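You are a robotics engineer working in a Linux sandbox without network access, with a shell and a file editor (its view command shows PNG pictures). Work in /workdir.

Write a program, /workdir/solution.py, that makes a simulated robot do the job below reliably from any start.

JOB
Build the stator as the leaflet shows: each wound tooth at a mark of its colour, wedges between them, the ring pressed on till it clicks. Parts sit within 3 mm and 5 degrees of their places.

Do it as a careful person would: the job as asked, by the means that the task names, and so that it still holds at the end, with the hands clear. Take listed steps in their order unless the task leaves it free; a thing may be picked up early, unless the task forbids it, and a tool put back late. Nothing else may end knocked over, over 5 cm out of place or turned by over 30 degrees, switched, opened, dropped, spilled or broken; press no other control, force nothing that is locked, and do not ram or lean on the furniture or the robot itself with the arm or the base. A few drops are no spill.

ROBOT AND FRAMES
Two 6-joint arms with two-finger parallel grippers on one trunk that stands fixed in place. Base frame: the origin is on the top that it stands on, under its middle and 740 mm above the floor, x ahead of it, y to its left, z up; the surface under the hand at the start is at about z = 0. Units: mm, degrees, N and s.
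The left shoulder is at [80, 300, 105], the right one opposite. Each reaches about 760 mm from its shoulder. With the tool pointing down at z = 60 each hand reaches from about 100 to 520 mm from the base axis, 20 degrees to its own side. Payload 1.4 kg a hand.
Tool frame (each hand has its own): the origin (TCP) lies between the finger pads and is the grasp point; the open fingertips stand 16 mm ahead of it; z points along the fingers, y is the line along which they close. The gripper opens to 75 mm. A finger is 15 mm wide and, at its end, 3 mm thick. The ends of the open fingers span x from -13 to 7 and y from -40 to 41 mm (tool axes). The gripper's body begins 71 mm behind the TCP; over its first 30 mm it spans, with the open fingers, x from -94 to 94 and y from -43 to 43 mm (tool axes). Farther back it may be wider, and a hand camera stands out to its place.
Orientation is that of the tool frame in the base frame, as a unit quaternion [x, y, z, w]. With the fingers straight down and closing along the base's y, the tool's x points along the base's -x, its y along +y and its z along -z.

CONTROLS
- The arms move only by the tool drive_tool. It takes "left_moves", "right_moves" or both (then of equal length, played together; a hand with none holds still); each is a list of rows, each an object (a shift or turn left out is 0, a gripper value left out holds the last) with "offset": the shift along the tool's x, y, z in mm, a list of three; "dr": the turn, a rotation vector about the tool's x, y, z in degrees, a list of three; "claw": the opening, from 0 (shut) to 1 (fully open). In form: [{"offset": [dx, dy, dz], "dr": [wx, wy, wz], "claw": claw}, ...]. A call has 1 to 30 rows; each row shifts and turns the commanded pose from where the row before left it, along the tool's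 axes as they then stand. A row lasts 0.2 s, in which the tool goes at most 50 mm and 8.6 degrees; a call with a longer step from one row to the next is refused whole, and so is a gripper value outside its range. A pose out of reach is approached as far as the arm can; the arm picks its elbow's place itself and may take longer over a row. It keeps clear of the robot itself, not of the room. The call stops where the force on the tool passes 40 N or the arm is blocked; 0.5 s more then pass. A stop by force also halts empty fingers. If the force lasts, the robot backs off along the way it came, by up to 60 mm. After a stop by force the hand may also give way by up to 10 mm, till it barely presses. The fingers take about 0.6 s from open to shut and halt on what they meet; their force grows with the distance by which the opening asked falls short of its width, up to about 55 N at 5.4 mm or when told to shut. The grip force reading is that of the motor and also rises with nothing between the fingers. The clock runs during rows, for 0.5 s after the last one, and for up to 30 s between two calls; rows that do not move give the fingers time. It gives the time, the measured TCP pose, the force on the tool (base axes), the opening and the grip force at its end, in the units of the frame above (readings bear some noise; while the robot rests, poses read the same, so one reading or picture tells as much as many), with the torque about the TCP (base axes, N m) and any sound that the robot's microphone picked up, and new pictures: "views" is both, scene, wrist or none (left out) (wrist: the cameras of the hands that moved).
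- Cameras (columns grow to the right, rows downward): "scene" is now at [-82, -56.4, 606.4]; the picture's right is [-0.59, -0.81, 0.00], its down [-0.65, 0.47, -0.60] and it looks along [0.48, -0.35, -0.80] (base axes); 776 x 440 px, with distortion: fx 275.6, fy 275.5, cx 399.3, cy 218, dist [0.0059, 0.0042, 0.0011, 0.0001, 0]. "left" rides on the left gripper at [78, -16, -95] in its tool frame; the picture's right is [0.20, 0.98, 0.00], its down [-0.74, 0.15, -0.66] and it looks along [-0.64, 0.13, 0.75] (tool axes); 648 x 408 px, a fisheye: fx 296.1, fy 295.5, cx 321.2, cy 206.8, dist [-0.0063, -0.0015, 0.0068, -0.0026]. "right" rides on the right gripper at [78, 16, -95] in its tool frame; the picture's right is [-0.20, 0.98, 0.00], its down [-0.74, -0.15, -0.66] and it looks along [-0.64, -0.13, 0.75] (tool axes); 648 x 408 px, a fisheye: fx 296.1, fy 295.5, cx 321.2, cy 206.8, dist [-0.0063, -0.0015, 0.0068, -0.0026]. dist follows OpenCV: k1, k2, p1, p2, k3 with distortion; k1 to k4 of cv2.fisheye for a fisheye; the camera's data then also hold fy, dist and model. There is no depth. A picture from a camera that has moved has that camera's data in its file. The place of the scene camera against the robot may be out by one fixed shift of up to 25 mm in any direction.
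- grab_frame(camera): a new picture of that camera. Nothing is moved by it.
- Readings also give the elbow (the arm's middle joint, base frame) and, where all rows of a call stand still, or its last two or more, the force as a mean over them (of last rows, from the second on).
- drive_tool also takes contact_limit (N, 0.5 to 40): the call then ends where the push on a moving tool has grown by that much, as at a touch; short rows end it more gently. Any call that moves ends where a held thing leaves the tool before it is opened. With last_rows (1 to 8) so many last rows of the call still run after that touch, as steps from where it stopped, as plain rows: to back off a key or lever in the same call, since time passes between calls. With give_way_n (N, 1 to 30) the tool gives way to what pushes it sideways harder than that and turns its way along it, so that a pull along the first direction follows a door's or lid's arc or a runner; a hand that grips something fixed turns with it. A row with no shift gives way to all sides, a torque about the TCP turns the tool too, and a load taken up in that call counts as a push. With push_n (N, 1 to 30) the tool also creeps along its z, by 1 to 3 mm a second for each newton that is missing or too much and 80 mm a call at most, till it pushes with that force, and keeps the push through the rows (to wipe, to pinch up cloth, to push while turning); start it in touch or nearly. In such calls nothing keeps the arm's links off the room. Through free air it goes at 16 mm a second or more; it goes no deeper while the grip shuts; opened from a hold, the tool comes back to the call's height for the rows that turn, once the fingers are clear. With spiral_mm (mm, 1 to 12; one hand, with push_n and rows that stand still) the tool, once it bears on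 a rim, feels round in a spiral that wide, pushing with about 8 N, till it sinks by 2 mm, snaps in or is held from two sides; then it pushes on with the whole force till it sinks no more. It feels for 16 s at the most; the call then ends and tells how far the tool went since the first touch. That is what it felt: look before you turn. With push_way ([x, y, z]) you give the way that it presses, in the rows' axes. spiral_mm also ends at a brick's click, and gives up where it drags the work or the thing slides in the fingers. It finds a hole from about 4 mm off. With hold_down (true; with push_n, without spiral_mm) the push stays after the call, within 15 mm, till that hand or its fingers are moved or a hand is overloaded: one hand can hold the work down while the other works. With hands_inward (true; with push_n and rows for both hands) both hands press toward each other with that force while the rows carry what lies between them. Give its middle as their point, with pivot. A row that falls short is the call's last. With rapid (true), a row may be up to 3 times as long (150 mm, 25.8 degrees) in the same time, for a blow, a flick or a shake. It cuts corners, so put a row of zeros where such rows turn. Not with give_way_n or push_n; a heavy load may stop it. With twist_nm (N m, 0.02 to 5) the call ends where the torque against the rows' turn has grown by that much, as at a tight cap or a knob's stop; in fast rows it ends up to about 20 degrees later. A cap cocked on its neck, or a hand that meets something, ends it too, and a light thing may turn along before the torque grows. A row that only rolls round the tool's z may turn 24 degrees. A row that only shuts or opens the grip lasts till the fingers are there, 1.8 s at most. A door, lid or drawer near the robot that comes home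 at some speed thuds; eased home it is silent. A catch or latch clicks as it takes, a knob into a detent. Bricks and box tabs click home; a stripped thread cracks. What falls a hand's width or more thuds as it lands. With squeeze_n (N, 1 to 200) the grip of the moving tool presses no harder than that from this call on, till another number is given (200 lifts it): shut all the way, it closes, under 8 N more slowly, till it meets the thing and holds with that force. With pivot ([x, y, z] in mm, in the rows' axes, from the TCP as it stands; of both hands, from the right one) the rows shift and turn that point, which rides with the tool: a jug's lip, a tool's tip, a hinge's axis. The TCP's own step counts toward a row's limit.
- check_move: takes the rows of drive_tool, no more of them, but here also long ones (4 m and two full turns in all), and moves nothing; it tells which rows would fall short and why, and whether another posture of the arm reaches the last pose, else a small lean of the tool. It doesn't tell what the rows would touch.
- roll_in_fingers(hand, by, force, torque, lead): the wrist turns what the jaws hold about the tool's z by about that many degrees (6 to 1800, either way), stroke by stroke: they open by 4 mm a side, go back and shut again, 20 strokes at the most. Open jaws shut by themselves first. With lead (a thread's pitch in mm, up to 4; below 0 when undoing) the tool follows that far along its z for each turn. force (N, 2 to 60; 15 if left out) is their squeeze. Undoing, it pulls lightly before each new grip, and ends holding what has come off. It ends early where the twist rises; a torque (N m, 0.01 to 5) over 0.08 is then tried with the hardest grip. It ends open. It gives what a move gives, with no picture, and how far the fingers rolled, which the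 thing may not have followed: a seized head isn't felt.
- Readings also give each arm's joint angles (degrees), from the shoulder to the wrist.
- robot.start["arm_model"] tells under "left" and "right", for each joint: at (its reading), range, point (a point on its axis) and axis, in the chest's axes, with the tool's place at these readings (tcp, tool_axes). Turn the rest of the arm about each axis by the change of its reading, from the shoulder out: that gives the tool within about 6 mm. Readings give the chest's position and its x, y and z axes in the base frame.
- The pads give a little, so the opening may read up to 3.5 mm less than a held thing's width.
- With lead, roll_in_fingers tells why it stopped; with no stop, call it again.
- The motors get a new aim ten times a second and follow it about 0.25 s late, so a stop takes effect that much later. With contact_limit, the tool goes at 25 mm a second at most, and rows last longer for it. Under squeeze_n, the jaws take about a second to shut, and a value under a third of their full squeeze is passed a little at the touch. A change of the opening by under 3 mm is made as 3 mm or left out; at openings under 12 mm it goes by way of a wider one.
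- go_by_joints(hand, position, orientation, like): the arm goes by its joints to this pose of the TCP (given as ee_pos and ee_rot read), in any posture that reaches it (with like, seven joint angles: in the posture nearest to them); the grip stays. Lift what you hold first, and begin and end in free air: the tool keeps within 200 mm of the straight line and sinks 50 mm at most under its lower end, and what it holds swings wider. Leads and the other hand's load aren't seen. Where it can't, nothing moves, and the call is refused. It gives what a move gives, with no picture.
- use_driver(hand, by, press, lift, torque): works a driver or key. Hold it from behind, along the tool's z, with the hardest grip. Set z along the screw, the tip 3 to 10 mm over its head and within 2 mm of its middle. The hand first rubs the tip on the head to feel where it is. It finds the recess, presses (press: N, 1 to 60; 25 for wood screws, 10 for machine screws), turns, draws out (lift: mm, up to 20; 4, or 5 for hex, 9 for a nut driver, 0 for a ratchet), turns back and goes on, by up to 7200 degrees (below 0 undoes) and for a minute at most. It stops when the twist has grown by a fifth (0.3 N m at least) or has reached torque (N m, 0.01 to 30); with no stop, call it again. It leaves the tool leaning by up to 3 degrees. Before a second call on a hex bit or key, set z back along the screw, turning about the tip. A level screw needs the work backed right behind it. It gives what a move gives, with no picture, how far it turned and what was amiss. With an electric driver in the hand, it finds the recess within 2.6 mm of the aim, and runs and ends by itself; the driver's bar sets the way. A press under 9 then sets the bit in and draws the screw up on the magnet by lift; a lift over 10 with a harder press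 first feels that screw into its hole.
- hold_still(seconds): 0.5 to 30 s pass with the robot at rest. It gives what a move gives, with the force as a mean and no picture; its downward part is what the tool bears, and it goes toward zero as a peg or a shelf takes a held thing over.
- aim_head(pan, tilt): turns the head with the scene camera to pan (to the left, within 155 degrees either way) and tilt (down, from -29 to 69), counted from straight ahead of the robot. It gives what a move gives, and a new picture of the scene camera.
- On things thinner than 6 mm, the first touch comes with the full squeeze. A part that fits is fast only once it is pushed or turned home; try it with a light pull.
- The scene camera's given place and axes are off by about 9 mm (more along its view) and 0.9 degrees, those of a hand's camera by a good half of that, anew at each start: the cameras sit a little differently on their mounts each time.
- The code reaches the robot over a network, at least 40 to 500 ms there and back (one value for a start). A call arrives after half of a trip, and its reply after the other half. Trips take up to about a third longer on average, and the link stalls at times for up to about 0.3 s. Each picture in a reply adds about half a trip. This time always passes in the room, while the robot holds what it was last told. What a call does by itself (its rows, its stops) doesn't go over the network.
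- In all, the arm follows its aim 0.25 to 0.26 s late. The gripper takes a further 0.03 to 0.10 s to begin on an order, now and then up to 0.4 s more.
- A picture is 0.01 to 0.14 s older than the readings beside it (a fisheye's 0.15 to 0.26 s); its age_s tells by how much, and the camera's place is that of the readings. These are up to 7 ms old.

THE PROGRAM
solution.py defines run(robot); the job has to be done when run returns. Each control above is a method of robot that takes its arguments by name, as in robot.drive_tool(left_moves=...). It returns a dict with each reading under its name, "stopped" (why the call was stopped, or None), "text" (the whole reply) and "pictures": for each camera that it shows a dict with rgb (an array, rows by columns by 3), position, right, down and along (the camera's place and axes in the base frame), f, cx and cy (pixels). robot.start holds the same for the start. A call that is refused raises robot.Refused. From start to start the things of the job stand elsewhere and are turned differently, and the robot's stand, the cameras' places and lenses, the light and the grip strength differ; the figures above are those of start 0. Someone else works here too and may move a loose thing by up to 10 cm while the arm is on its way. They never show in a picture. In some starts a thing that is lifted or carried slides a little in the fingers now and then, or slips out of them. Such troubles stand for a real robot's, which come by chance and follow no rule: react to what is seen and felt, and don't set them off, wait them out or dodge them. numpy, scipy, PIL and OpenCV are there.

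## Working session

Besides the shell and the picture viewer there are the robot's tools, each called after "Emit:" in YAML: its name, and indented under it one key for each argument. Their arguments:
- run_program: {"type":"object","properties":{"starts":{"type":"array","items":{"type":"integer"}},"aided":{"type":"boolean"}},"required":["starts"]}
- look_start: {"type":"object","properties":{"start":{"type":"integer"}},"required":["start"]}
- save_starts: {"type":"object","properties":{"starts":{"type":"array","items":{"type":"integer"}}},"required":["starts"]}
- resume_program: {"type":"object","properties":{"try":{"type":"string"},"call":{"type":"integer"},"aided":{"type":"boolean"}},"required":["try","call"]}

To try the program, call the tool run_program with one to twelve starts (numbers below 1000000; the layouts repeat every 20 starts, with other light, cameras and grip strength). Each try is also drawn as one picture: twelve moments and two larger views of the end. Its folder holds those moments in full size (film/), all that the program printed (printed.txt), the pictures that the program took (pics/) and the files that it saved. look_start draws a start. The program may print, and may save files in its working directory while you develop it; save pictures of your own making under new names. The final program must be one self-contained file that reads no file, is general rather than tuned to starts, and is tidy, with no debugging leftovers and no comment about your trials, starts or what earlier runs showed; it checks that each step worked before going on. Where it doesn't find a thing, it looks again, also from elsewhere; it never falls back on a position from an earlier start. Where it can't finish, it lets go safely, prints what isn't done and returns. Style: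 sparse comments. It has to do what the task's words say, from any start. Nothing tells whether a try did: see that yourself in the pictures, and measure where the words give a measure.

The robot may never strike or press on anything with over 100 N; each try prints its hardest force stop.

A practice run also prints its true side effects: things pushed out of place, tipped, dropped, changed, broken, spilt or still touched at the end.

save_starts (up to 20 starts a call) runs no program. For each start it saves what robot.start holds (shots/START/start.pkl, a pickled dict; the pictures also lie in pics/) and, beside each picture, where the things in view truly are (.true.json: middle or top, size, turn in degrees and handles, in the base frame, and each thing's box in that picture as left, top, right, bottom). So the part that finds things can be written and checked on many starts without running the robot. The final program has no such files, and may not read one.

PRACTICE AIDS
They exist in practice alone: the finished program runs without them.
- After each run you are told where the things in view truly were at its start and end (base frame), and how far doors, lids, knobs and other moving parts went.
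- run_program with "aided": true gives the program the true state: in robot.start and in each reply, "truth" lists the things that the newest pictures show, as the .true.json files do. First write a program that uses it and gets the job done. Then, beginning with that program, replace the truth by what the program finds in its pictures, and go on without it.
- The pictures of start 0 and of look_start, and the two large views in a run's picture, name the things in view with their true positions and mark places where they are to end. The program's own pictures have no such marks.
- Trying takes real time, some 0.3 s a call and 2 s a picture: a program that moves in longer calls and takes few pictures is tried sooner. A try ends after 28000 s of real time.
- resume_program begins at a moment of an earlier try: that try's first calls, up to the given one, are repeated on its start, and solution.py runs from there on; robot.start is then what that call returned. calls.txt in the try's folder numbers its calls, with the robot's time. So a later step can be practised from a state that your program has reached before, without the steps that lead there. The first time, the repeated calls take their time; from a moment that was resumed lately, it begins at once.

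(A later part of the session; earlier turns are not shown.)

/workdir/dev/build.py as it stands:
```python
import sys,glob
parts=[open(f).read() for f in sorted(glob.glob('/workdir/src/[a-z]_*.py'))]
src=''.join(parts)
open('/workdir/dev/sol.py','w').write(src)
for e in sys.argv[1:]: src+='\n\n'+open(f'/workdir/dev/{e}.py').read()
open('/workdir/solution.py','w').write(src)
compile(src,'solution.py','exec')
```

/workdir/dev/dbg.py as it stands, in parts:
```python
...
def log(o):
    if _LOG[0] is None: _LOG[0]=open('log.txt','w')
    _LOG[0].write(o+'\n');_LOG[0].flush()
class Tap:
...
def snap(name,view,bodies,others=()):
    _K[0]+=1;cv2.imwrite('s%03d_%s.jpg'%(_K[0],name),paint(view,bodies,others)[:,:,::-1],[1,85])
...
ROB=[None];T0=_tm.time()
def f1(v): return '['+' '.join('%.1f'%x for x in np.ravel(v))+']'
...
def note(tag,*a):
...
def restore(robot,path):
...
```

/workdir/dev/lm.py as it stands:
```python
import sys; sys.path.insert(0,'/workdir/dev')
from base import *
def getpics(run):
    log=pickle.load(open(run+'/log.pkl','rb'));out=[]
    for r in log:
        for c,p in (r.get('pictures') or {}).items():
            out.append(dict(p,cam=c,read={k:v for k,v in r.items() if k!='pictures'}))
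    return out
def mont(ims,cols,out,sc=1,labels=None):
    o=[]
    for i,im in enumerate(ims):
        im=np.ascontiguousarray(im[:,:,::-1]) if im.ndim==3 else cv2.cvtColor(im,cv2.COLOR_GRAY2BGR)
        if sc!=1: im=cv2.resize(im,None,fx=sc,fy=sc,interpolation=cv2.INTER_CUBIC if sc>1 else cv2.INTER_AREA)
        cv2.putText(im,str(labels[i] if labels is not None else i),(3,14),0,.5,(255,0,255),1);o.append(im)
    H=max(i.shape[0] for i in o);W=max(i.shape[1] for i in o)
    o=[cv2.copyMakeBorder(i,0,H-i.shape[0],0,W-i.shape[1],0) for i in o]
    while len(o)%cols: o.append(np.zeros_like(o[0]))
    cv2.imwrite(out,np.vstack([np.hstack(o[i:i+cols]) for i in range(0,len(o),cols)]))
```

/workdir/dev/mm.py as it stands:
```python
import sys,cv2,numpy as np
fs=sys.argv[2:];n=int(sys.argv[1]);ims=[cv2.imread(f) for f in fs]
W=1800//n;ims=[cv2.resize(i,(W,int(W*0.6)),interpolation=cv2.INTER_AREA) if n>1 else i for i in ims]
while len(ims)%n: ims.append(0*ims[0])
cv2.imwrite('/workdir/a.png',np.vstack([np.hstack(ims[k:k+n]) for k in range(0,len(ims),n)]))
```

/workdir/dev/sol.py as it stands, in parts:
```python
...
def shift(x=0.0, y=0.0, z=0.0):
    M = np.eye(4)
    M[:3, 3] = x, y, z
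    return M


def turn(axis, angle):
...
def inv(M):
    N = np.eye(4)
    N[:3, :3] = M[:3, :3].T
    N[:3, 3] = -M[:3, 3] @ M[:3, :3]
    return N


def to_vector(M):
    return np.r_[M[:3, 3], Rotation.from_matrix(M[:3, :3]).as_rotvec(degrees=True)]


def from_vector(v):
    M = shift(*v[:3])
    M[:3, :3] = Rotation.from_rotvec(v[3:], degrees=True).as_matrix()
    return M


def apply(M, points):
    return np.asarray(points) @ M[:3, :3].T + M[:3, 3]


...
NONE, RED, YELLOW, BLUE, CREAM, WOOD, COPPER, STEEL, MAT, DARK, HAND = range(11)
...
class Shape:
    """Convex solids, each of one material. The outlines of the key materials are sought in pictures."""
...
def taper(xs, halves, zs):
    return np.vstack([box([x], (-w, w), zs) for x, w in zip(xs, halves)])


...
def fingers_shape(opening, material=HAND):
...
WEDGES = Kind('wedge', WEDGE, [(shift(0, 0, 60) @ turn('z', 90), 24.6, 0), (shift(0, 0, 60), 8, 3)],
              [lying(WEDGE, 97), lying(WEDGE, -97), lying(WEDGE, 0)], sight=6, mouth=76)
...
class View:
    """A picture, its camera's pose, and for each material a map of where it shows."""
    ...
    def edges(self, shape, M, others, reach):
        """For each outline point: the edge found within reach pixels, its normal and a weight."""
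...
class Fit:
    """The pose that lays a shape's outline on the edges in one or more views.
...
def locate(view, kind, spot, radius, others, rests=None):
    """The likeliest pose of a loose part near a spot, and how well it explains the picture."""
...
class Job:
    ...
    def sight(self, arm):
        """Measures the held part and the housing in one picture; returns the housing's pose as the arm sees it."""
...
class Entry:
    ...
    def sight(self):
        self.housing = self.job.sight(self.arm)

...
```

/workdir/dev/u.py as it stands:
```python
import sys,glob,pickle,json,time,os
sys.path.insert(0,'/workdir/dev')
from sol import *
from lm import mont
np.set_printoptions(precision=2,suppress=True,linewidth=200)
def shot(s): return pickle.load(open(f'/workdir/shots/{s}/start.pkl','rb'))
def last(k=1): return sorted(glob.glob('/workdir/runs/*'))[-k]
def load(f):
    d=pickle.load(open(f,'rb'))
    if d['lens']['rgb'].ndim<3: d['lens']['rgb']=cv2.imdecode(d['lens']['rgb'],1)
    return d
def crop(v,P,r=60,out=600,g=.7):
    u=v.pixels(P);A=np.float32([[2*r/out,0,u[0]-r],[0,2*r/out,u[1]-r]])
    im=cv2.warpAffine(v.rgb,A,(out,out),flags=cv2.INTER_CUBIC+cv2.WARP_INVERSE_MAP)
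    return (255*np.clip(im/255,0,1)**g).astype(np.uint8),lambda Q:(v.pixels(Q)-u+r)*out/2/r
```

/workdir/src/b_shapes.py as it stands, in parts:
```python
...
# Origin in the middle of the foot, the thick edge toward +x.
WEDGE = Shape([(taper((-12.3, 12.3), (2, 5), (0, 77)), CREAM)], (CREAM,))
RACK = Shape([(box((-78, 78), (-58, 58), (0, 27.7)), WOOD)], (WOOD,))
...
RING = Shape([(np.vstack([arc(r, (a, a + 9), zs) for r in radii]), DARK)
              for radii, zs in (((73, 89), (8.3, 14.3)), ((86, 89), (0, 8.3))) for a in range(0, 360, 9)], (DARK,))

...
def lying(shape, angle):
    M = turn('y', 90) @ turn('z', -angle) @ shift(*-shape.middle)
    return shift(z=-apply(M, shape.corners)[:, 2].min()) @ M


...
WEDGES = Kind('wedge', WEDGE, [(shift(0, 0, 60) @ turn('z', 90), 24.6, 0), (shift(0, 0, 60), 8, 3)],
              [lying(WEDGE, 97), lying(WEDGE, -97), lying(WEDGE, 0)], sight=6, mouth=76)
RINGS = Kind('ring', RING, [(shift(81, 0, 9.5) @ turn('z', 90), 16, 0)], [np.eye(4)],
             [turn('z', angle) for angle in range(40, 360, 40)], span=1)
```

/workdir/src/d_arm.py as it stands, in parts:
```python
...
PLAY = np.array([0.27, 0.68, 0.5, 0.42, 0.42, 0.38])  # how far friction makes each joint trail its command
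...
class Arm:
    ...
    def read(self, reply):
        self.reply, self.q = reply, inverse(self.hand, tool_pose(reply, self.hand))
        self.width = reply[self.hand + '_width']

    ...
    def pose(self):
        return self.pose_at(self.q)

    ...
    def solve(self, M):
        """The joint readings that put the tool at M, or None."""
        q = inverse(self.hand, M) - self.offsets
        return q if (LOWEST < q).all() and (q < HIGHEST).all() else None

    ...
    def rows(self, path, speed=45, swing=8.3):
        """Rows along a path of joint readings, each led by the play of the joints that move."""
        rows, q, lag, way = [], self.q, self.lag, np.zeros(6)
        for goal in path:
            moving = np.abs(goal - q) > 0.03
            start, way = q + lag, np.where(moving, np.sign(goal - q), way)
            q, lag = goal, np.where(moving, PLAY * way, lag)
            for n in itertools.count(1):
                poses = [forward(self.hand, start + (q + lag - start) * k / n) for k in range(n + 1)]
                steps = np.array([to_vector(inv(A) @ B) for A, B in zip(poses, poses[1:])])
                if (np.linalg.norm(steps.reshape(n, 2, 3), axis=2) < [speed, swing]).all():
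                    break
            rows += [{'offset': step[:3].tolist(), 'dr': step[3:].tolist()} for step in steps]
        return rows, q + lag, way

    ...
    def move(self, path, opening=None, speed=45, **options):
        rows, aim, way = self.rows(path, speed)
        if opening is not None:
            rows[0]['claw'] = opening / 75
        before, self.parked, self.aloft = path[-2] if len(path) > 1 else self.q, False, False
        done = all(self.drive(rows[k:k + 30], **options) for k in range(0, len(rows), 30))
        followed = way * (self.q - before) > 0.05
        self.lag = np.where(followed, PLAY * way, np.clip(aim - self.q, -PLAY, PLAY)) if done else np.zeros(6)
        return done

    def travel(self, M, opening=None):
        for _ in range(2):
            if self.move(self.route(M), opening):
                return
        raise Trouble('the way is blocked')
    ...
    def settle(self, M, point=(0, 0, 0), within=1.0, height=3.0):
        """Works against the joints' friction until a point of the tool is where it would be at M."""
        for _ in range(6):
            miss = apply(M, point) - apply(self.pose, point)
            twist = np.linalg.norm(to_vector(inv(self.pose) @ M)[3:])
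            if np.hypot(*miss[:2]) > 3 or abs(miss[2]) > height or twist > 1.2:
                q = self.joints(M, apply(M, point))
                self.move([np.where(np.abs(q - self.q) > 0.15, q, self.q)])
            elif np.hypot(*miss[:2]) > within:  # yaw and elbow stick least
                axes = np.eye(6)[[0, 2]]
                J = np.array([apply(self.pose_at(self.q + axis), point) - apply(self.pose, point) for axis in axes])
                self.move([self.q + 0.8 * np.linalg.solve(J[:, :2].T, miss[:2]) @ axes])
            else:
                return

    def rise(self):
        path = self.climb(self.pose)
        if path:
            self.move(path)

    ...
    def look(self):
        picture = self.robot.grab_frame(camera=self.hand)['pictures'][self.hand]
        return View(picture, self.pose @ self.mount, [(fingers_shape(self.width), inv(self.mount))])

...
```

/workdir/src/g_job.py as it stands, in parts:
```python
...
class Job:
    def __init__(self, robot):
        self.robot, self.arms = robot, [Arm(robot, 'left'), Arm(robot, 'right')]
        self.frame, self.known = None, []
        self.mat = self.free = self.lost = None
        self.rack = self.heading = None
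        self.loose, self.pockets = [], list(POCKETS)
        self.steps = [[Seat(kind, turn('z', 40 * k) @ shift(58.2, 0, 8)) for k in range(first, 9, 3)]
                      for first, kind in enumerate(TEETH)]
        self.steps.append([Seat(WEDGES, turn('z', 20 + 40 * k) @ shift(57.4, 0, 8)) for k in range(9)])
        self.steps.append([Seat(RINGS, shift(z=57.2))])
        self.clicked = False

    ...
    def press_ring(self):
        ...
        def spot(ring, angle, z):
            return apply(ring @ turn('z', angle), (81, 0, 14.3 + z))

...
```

View /workdir/a.png

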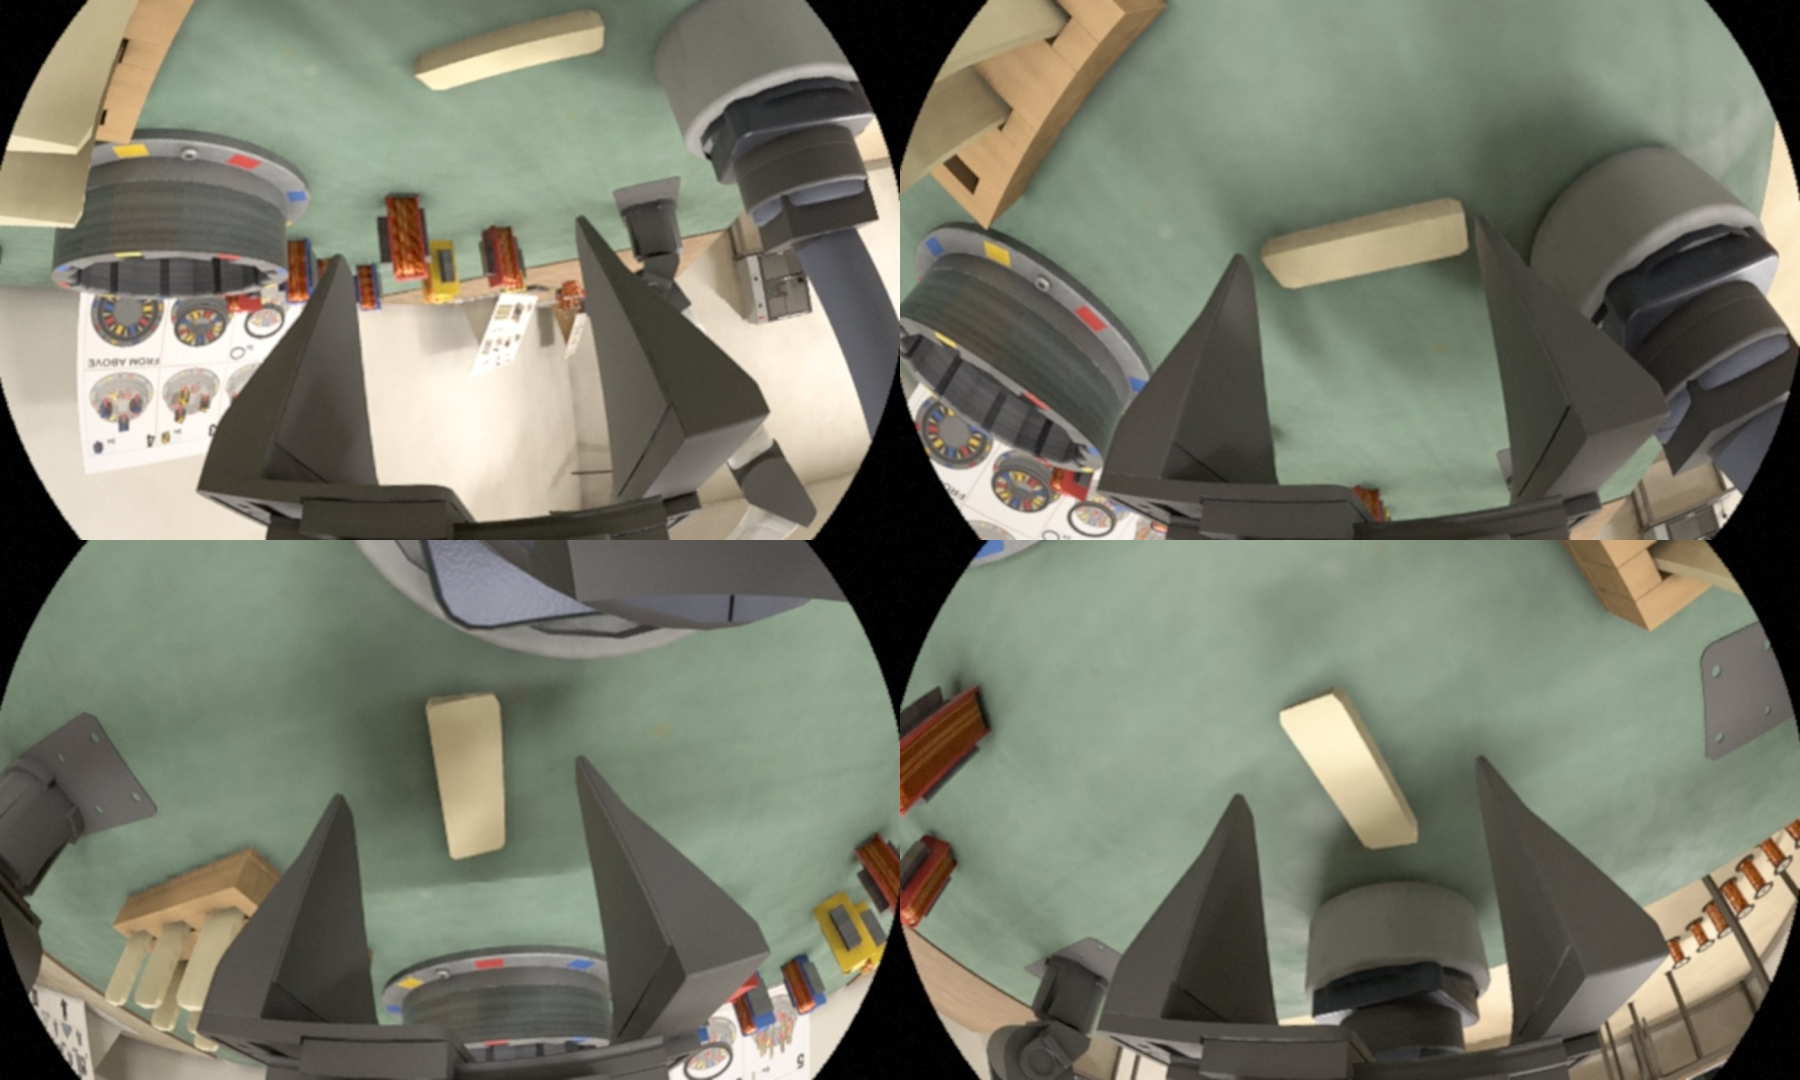

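```bash
cd /workdir/dev; export OMP_NUM_THREADS=1; cat > t2.py <<'E'
from u import *
ims=[]
F=sorted(glob.glob('../runs/029_start26/v*{drop,wedge}.pkl'.replace('{drop,wedge}','[dw][re]*')))
for f in F:
    d=load(f);v=View(d['lens'],d['camera']);w,M=locate(v,WEDGES,np.array([111,-44.]),30,[]);print(f,w,to_vector(M))
    im,p=crop(v,apply(M,(0,0,39)),85,900,1.2)
    ims.append(im)
cv2.imwrite('../a.png',np.vstack([np.hstack(ims[:2])[200:700],np.hstack(ims[2:])[50:850]])[:,:,::-1])
E
python t2.py; cat ba.py
```

```text
../runs/029_start26/v003_drop.pkl 0.8290510704918382 [ 78.18 -34.75   6.57 -70.88  71.3  -79.36]
../runs/029_start26/v004_wedge.pkl 0.8346513761801466 [ 75.26 -35.46   4.84 -71.13  71.4  -78.58]
../runs/029_start26/v005_wedge.pkl 0.8270141838958892 [ 77.47 -38.18   5.66 -71.76  72.76 -77.52]
../runs/029_start26/v006_wedge.pkl 0.7639609812232802 [ 73.05 -35.66   3.88 -69.39  70.69 -79.31]
from vis import *
from scipy.optimize import least_squares
def ba(build,par,free,views,keys,ground=NONE,rounds=4,reaches=(6,3,2),sig=(30,30,30,20,20,20),psd=3.0,tie=None,verbose=True):
    """views: list of dict(v,M,others[,prior])"""
    p0=dict(par)
    for rd in range(rounds):
        sh=Shape(build(par));fits=[]
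        for w in views:
            f=w['v'].fit(sh,w['M'],w.get('others',[]),w.get('keys',keys),prior=(w['M'],sig),reaches=reaches if rd<2 else (3,2),ground=w.get('ground',ground));fits.append(f)
            if f: w['M']=f['M']
        ok=[k for k,f in enumerate(fits) if f]
        def res(x):
            p=dict(par);p.update(zip(free,x[:len(free)]));V=np.vstack([v for v,_ in build(p)]);out=[]
            Ms=[]
            for n,k in enumerate(ok):
                f=fits[k];d=x[len(free)+6*n:][:6];M=f['M']@T(rm(d[3:]),d[:3]);a,b,t=sh.ref[f['i']].T;Ms.append(M)
                X=V[a.astype(int)]*(1-t[:,None])+V[b.astype(int)]*t[:,None]
                out.append(((project(views[k]['v'].pic,tf(M,X))-f['q'])*f['nrm']).sum(1)*np.sqrt(f['w']));out.append(d*.02)
            out.append([(p[k]-p0[k])/psd for k in free])
            if tie: out.append(tie([views[k] for k in ok],Ms))
            return np.concatenate(out)
        s=least_squares(res,np.r_[[par[k] for k in free],np.zeros(6*len(ok))],loss='cauchy',f_scale=1.0 if rd<2 else .5,max_nfev=15)
        par=dict(par);par.update(zip(free,s.x[:len(free)]))
        for n,k in enumerate(ok): d=s.x[len(free)+6*n:][:6];views[k]['M']=fits[k]['M']@T(rm(d[3:]),d[:3])
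    sd=np.sqrt(np.diag(np.linalg.inv(s.jac.T@s.jac)))*.4
    print({k:f'{par[k]:.2f}±{e:.2f}' for k,e in zip(free,sd)});print([(round(float(f["score"]),2),f['n']) if f else None for f in fits])
    return par,fits
def tie_static(views,Ms):
    O=[camT(w['v'].pic)@M for w,M in zip(views,Ms)];p=np.array([o[:3,3] for o in O])
    return ((p-p.mean(0))/4).ravel()
```

View /workdir/a.png

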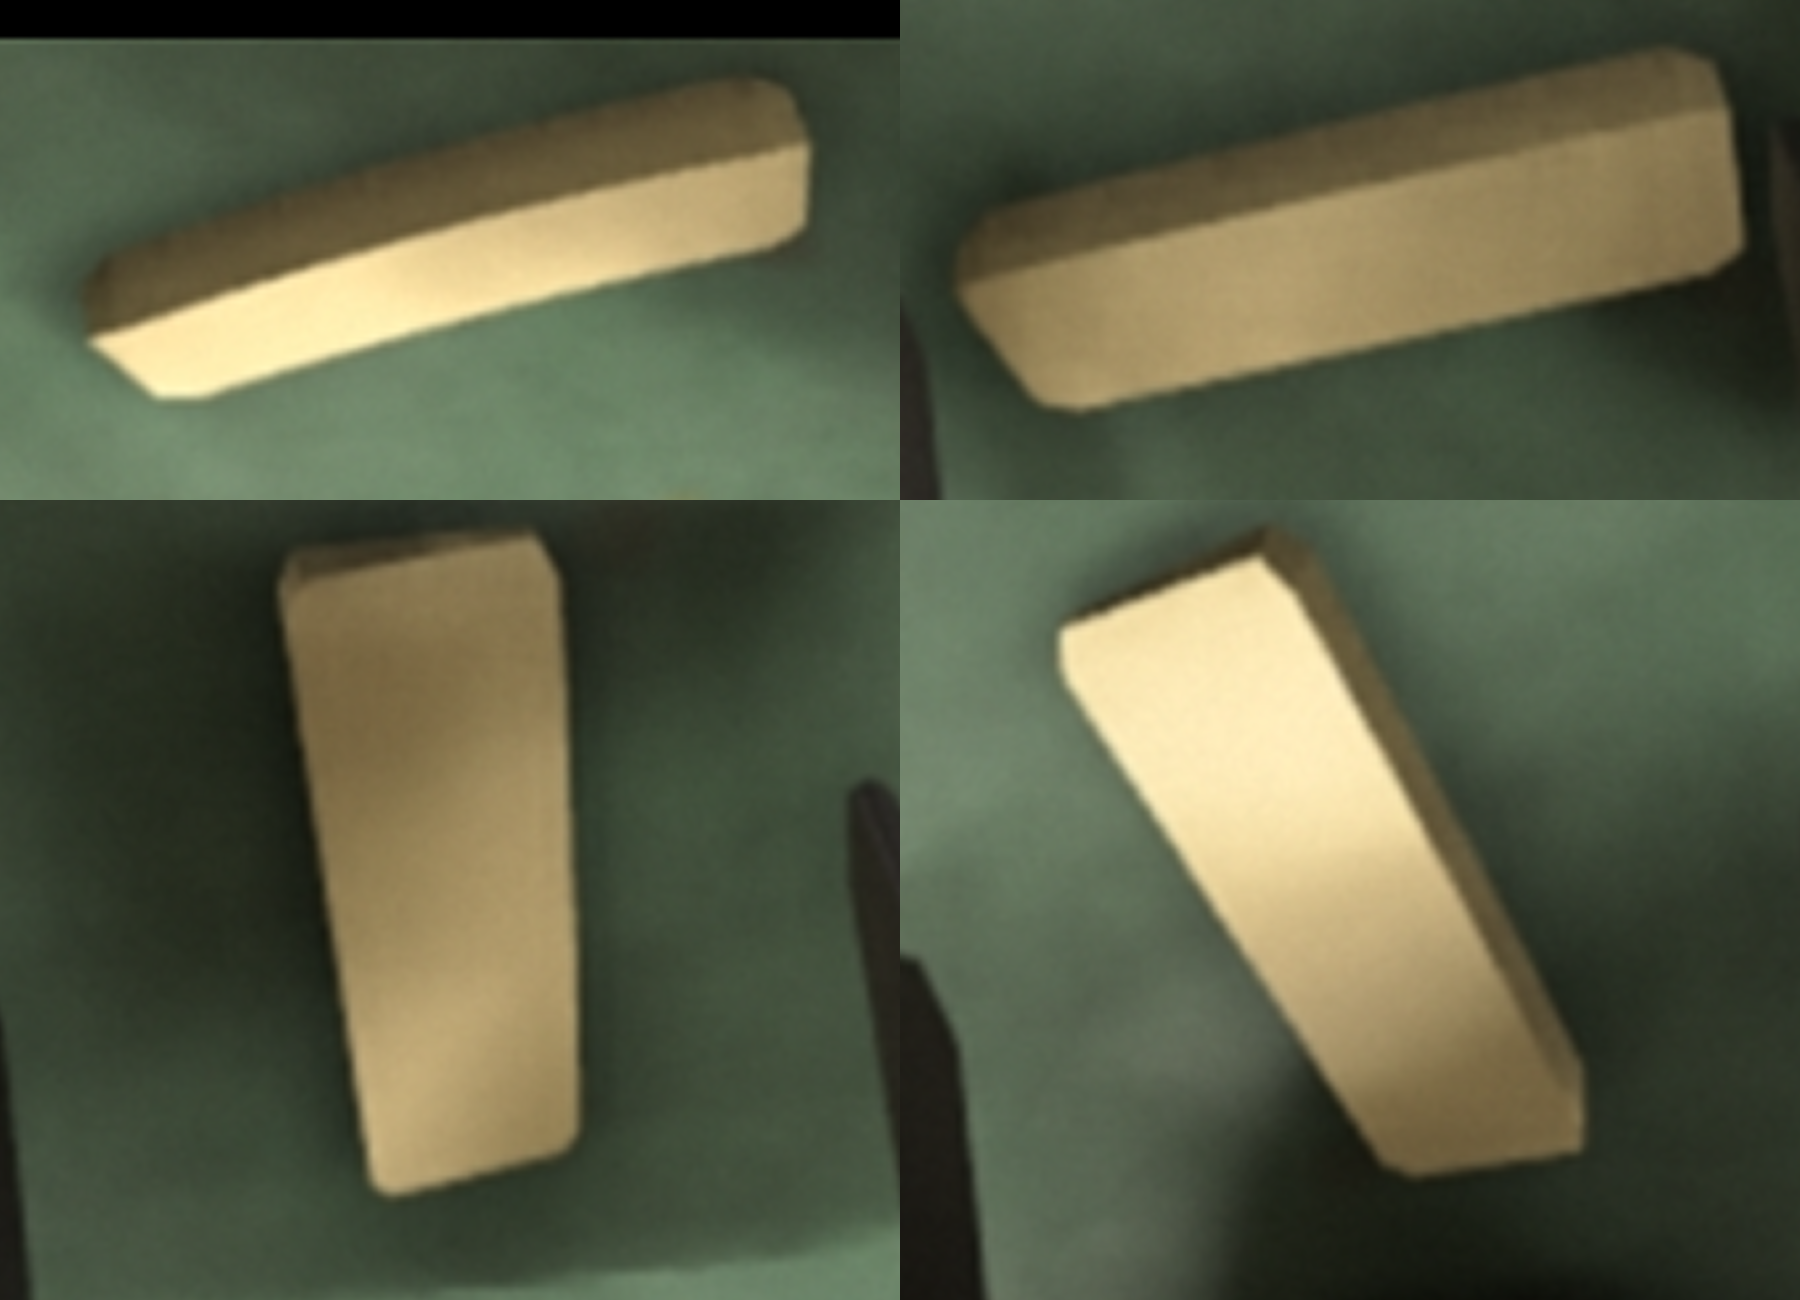

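```bash
cd /workdir/dev; export OMP_NUM_THREADS=1; cat > t2.py <<'E'
from u import *
from scipy.optimize import least_squares
def V(p):
    w,t0,t1,c,a0,a1,e0,e1=p
    return np.vstack([taper((-w,w),(t0,t1),(c,78-c)),taper((-w+a0,w-a1),(e0,e1),(0,78))])
par=np.array([12.2,2,5,4,1.3,1.3,1.2,3.7])
views=[]
for f in sorted(glob.glob('../runs/029_start26/v*[dw][re]*.pkl')):
    d=load(f);v=View(d['lens'],d['camera']);views.append([v,locate(v,WEDGES,np.array([111,-44.]),30,[])[1]])
for f in sorted(glob.glob('../runs/017_start16/v*sight.pkl'))[::2]:
    d=load(f);v=View(d['lens'],d['camera'],[(fingers_shape(d['width']),inv(d['camera'])@d['tool'])]);views.append([v,d['held']])
def rays(v,uv):
    x=(uv-[v.lens['cx'],v.lens['cy']])/[v.lens['f'],v.lens['fy']];r=np.linalg.norm(x,axis=1);t=r.copy()
    for _ in range(8): t=r/np.polyval([*v.lens['dist'][::-1],1],t*t)
    return x/r[:,None]*np.tan(t)[:,None]
for rd in range(4):
    sh=Shape([(V(par),CREAM)],(CREAM,));sh.points=np.vstack([sh.points+sh.tangents*e for e in (-.6,0,.6)]);sh.tangents=np.vstack([sh.tangents]*3);E=[]
    for w in views:
        f=Fit([(w[0],sh)],w[1],(2,2,2,2,2,2),[],(3,2));w[1]=f.pose;P,uv,n,wt=w[0].edges(sh,f.pose,[],2);E.append(rays(w[0],uv[wt>.6]))
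    def res(x):
        out=[(x[:8]-[12.2,2,5,4,1.3,1.3,1.2,3.7])*.3]
        for k,(w,e) in enumerate(zip(views,E)):
            d=x[8+6*k:][:6];P=apply(inv(w[0].camera)@w[1]@from_vector(d),V(x[:8]));h=ConvexHull(P[:,:2]/P[:,2:]).equations
            out+=[(e@h[:,:2].T+h[:,2]).max(1)*296,d*.1]
        return np.concatenate(out)
    s=least_squares(res,np.r_[par,np.zeros(6*len(views))],loss='cauchy',f_scale=.4,max_nfev=20);par=s.x[:8]
    for k,w in enumerate(views): w[1]=w[1]@from_vector(s.x[8+6*k:][:6])
    print(par,np.median(np.abs(s.fun)))
print(np.sqrt(np.diag(np.linalg.inv(s.jac.T@s.jac)))[:8]*.3)
E
python t2.py
```

```text
[12.34  2.25  5.16  4.16  1.93  1.79  1.52  3.94] 0.12584265094597835
[12.36  2.27  5.13  4.19  1.97  1.78  1.53  3.92] 0.12264316868089703
[12.37  2.26  5.12  4.14  1.97  1.79  1.54  3.94] 0.12100302953112207
[12.37  2.27  5.12  4.18  1.96  1.79  1.53  3.93] 0.12141475257507528
[0.03 0.04 0.04 0.07 0.07 0.06 0.06 0.06]
```

```bash
cd /workdir; python - <<'E'
p='/workdir/src/b_shapes.py';s=open(p).read()
s=s.replace("WEDGE = Shape([(taper((-12.3, 12.3), (2, 5), (0, 77)), CREAM)], (CREAM,))",
"WEDGE = Shape([(np.vstack([taper((-12.3, 12.3), (2.2, 5.1), (4.1, 73.9)), taper((-10.4, 10.5), (1.5, 3.9), (0, 78))]), CREAM)],\n              (CREAM,))")
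s=s.replace("(((73, 89), (8.3, 14.3)), ((86, 89), (0, 8.3)))","(((73.3, 89.4), (7.5, 15)), ((86, 89.4), (0, 7.5)))")
s=s.replace("[lying(WEDGE, 97), lying(WEDGE, -97), lying(WEDGE, 0)], sight=6, mouth=76)","[lying(WEDGE, 97), lying(WEDGE, 0)], [shift(z=78) @ turn('x', 180)], sight=6, mouth=76)")
s=s.replace("shift(81, 0, 9.5)","shift(81.3, 0, 10.5)")
open(p,'w').write(s)
p='/workdir/src/g_job.py';s=open(p).read()
s=s.replace("shift(z=57.2))])","shift(z=55.5))])").replace("(81, 0, 14.3 + z)","(81.5, 0, 15 + z)")
open(p,'w').write(s)
p='/workdir/src/d_arm.py';s=open(p).read()
s=s.replace("q, lag = goal, np.where(moving, PLAY * way, lag)","q, lag = goal, np.where(moving, PLAY * way, np.clip(lag, -PLAY, PLAY))")
s=s.replace("""        before, self.parked, self.aloft = path[-2] if len(path) > 1 else self.q, False, False
""","""        start, before = self.q, path[-2] if len(path) > 1 else self.q
        self.parked = self.aloft = False
""")
s=s.replace("""        self.lag = np.where(followed, PLAY * way, np.clip(aim - self.q, -PLAY, PLAY)) if done else np.zeros(6)
""","""        self.lag = np.where(followed, PLAY * way, np.clip(aim - self.q, -PLAY, PLAY))
        if not done:
            self.lag = np.zeros(6)
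        elif np.abs(aim - start).max() < 15 and (np.abs(aim - self.q) > PLAY + 0.8).any():
            self.lag = aim - self.q  # something holds the tool back
            note('heldback', self.lag, self.reply[self.hand + '_ft_force'])
""")
s=s.replace("""        for _ in range(6):
            miss = apply(M, point)""","""        for _ in range(6):
            if self.strained():
                return
            miss = apply(M, point)""")
s=s.replace("""    def rise(self):""","""    def strained(self):
        return (np.abs(self.lag) > PLAY + 0.8).any()

    def rise(self):""")
s=s.replace("""            if self.strained():
                return
            miss""","""            miss""")
s=s.replace("""                self.move([self.q + 0.8 * np.linalg.solve(J[:, :2].T, miss[:2]) @ axes])
            else:
                return
""","""                self.move([self.q + 0.8 * np.linalg.solve(J[:, :2].T, miss[:2]) @ axes])
            else:
                return
            if self.reply['stopped'] or 'out of reach' in self.reply['text'] or strained and self.strained():
                return
""").replace("""            miss = apply(M, point) - apply(self.pose, point)
""","""            miss, strained = apply(M, point) - apply(self.pose, point), self.strained()
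""")
open(p,'w').write(s)
E
ls runs/028_start22/state_* | tail -30 | tr '\n' ' '; echo runs/028_start22/$(ls runs/028_start22 | grep state_ | sort -t_ -k2 -n | tail -1) | sed 's#^#/workdir/#' > dev/RES; cat dev/RES
cat > dev/x_press.py <<'E'
def run(robot):
    ROB[0]=Tap(robot);job=restore(ROB[0],open('/workdir/dev/RES').read().strip())
    for k,(p,t) in enumerate(((25,45),(40,30))):
        r=robot.aim_head(pan=p,tilt=t);cv2.imwrite('head%d.png'%k,r['pictures']['scene']['rgb'][:,:,::-1])
    for a in job.arms: v=a.look();snap('look',v,[]);log(f1(a.q)+f1(a.pose[:3,3])+str(a.reply[a.hand+'_elbow']))
E
python dev/build.py dbg x_press
```

```text
runs/028_start22/state_107.pkl runs/028_start22/state_149.pkl runs/028_start22/state_171.pkl runs/028_start22/state_196.pkl runs/028_start22/state_213.pkl runs/028_start22/state_225.pkl runs/028_start22/state_23.pkl runs/028_start22/state_248.pkl runs/028_start22/state_25.pkl runs/028_start22/state_267.pkl runs/028_start22/state_288.pkl runs/028_start22/state_308.pkl runs/028_start22/state_330.pkl runs/028_start22/state_350.pkl runs/028_start22/state_373.pkl runs/028_start22/state_395.pkl runs/028_start22/state_416.pkl runs/028_start22/state_42.pkl runs/028_start22/state_425.pkl runs/028_start22/state_445.pkl runs/028_start22/state_469.pkl runs/028_start22/state_63.pkl runs/028_start22/state_86.pkl /workdir/runs/028_start22/state_469.pkl
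```

Emit:
resume_program:
  try: "028_start22"
  call: 507
  aided: true

```text
start 22: the program ran to its end; ended at 878 s after 6 calls; force stops 0; side effects: none; picture: runs/030_start22/film.png
truly, at the start (base frame, mm): red wound tooth middle [419.0, 370.0, 34.0], turned -128.0 degrees; yellow wound tooth middle [140.0, 524.0, 34.0], turned 11.0 degrees; blue wound tooth middle [458.0, 461.0, 34.0], turned 26.0 degrees; red wound tooth middle [122.0, 427.0, 34.0], turned -16.0 degrees; yellow wound tooth middle [267.0, 571.0, 34.0], turned 6.0 degrees; blue wound tooth middle [364.0, 638.0, 34.0], turned 7.0 degrees; red wound tooth middle [196.0, 341.0, 34.0], turned 36.0 degrees; yellow wound tooth middle [237.0, 428.0, 34.0], turned -11.0 degrees; blue wound tooth middle [290.0, 344.0, 34.0], turned -34.0 degrees; cream spacer wedge middle [142.0, 100.0, 45.0], turned -87.0 degrees; cream spacer wedge middle [144.0, 48.0, 45.0], turned -87.0 degrees; cream spacer wedge middle [147.0, -4.0, 45.0], turned -87.0 degrees; cream spacer wedge middle [182.0, 102.0, 45.0], turned -87.0 degrees; cream spacer wedge middle [184.0, 50.0, 45.0], turned -87.0 degrees; cream spacer wedge middle [187.0, -2.0, 45.0], turned -87.0 degrees; cream spacer wedge middle [222.0, 104.0, 45.0], turned -87.0 degrees
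truly, at the end (base frame, mm): red wound tooth middle [296.0, 240.0, 42.0], turned 180.0 degrees; yellow wound tooth middle [410.0, 220.0, 42.0], turned -20.0 degrees; blue wound tooth middle [310.0, 278.0, 42.0], turned 140.0 degrees; red wound tooth middle [384.0, 189.0, 42.0], turned -60.0 degrees; yellow wound tooth middle [309.0, 202.0, 42.0], turned -140.0 degrees; blue wound tooth middle [410.0, 260.0, 42.0], turned 20.0 degrees; red wound tooth middle [384.0, 291.0, 42.0], turned 60.0 degrees; yellow wound tooth middle [345.0, 297.0, 42.0], turned 100.0 degrees; blue wound tooth middle [344.0, 182.0, 42.0], turned -99.0 degrees; cream spacer wedge middle [365.0, 297.0, 47.0], turned 80.0 degrees; cream spacer wedge middle [325.0, 290.0, 47.0], turned 120.0 degrees; cream spacer wedge middle [398.0, 204.0, 47.0], turned -41.0 degrees; cream spacer wedge middle [299.0, 261.0, 47.0], turned 160.0 degrees; cream spacer wedge middle [325.0, 190.0, 47.0], turned -119.0 degrees; cream spacer wedge middle [399.0, 277.0, 47.0], turned 41.0 degrees; cream spacer wedge middle [299.0, 220.0, 47.0], turned -160.0 degrees
```

```bash
cd /workdir; cat runs/030_start22/log.txt; python dev/mm.py 2 runs/030_start22/head[01].png runs/030_start22/s00*.jpg
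```

```text
[-3.3 25.2 81.2 74.2 -0.5 -36.5][405.6 307.0 94.0][192.0, 291.9, 344.1]
[68.0 40.1 34.1 83.2 -0.8 95.0][291.8 151.3 211.4][131.0, -123.9, 307.1]
```

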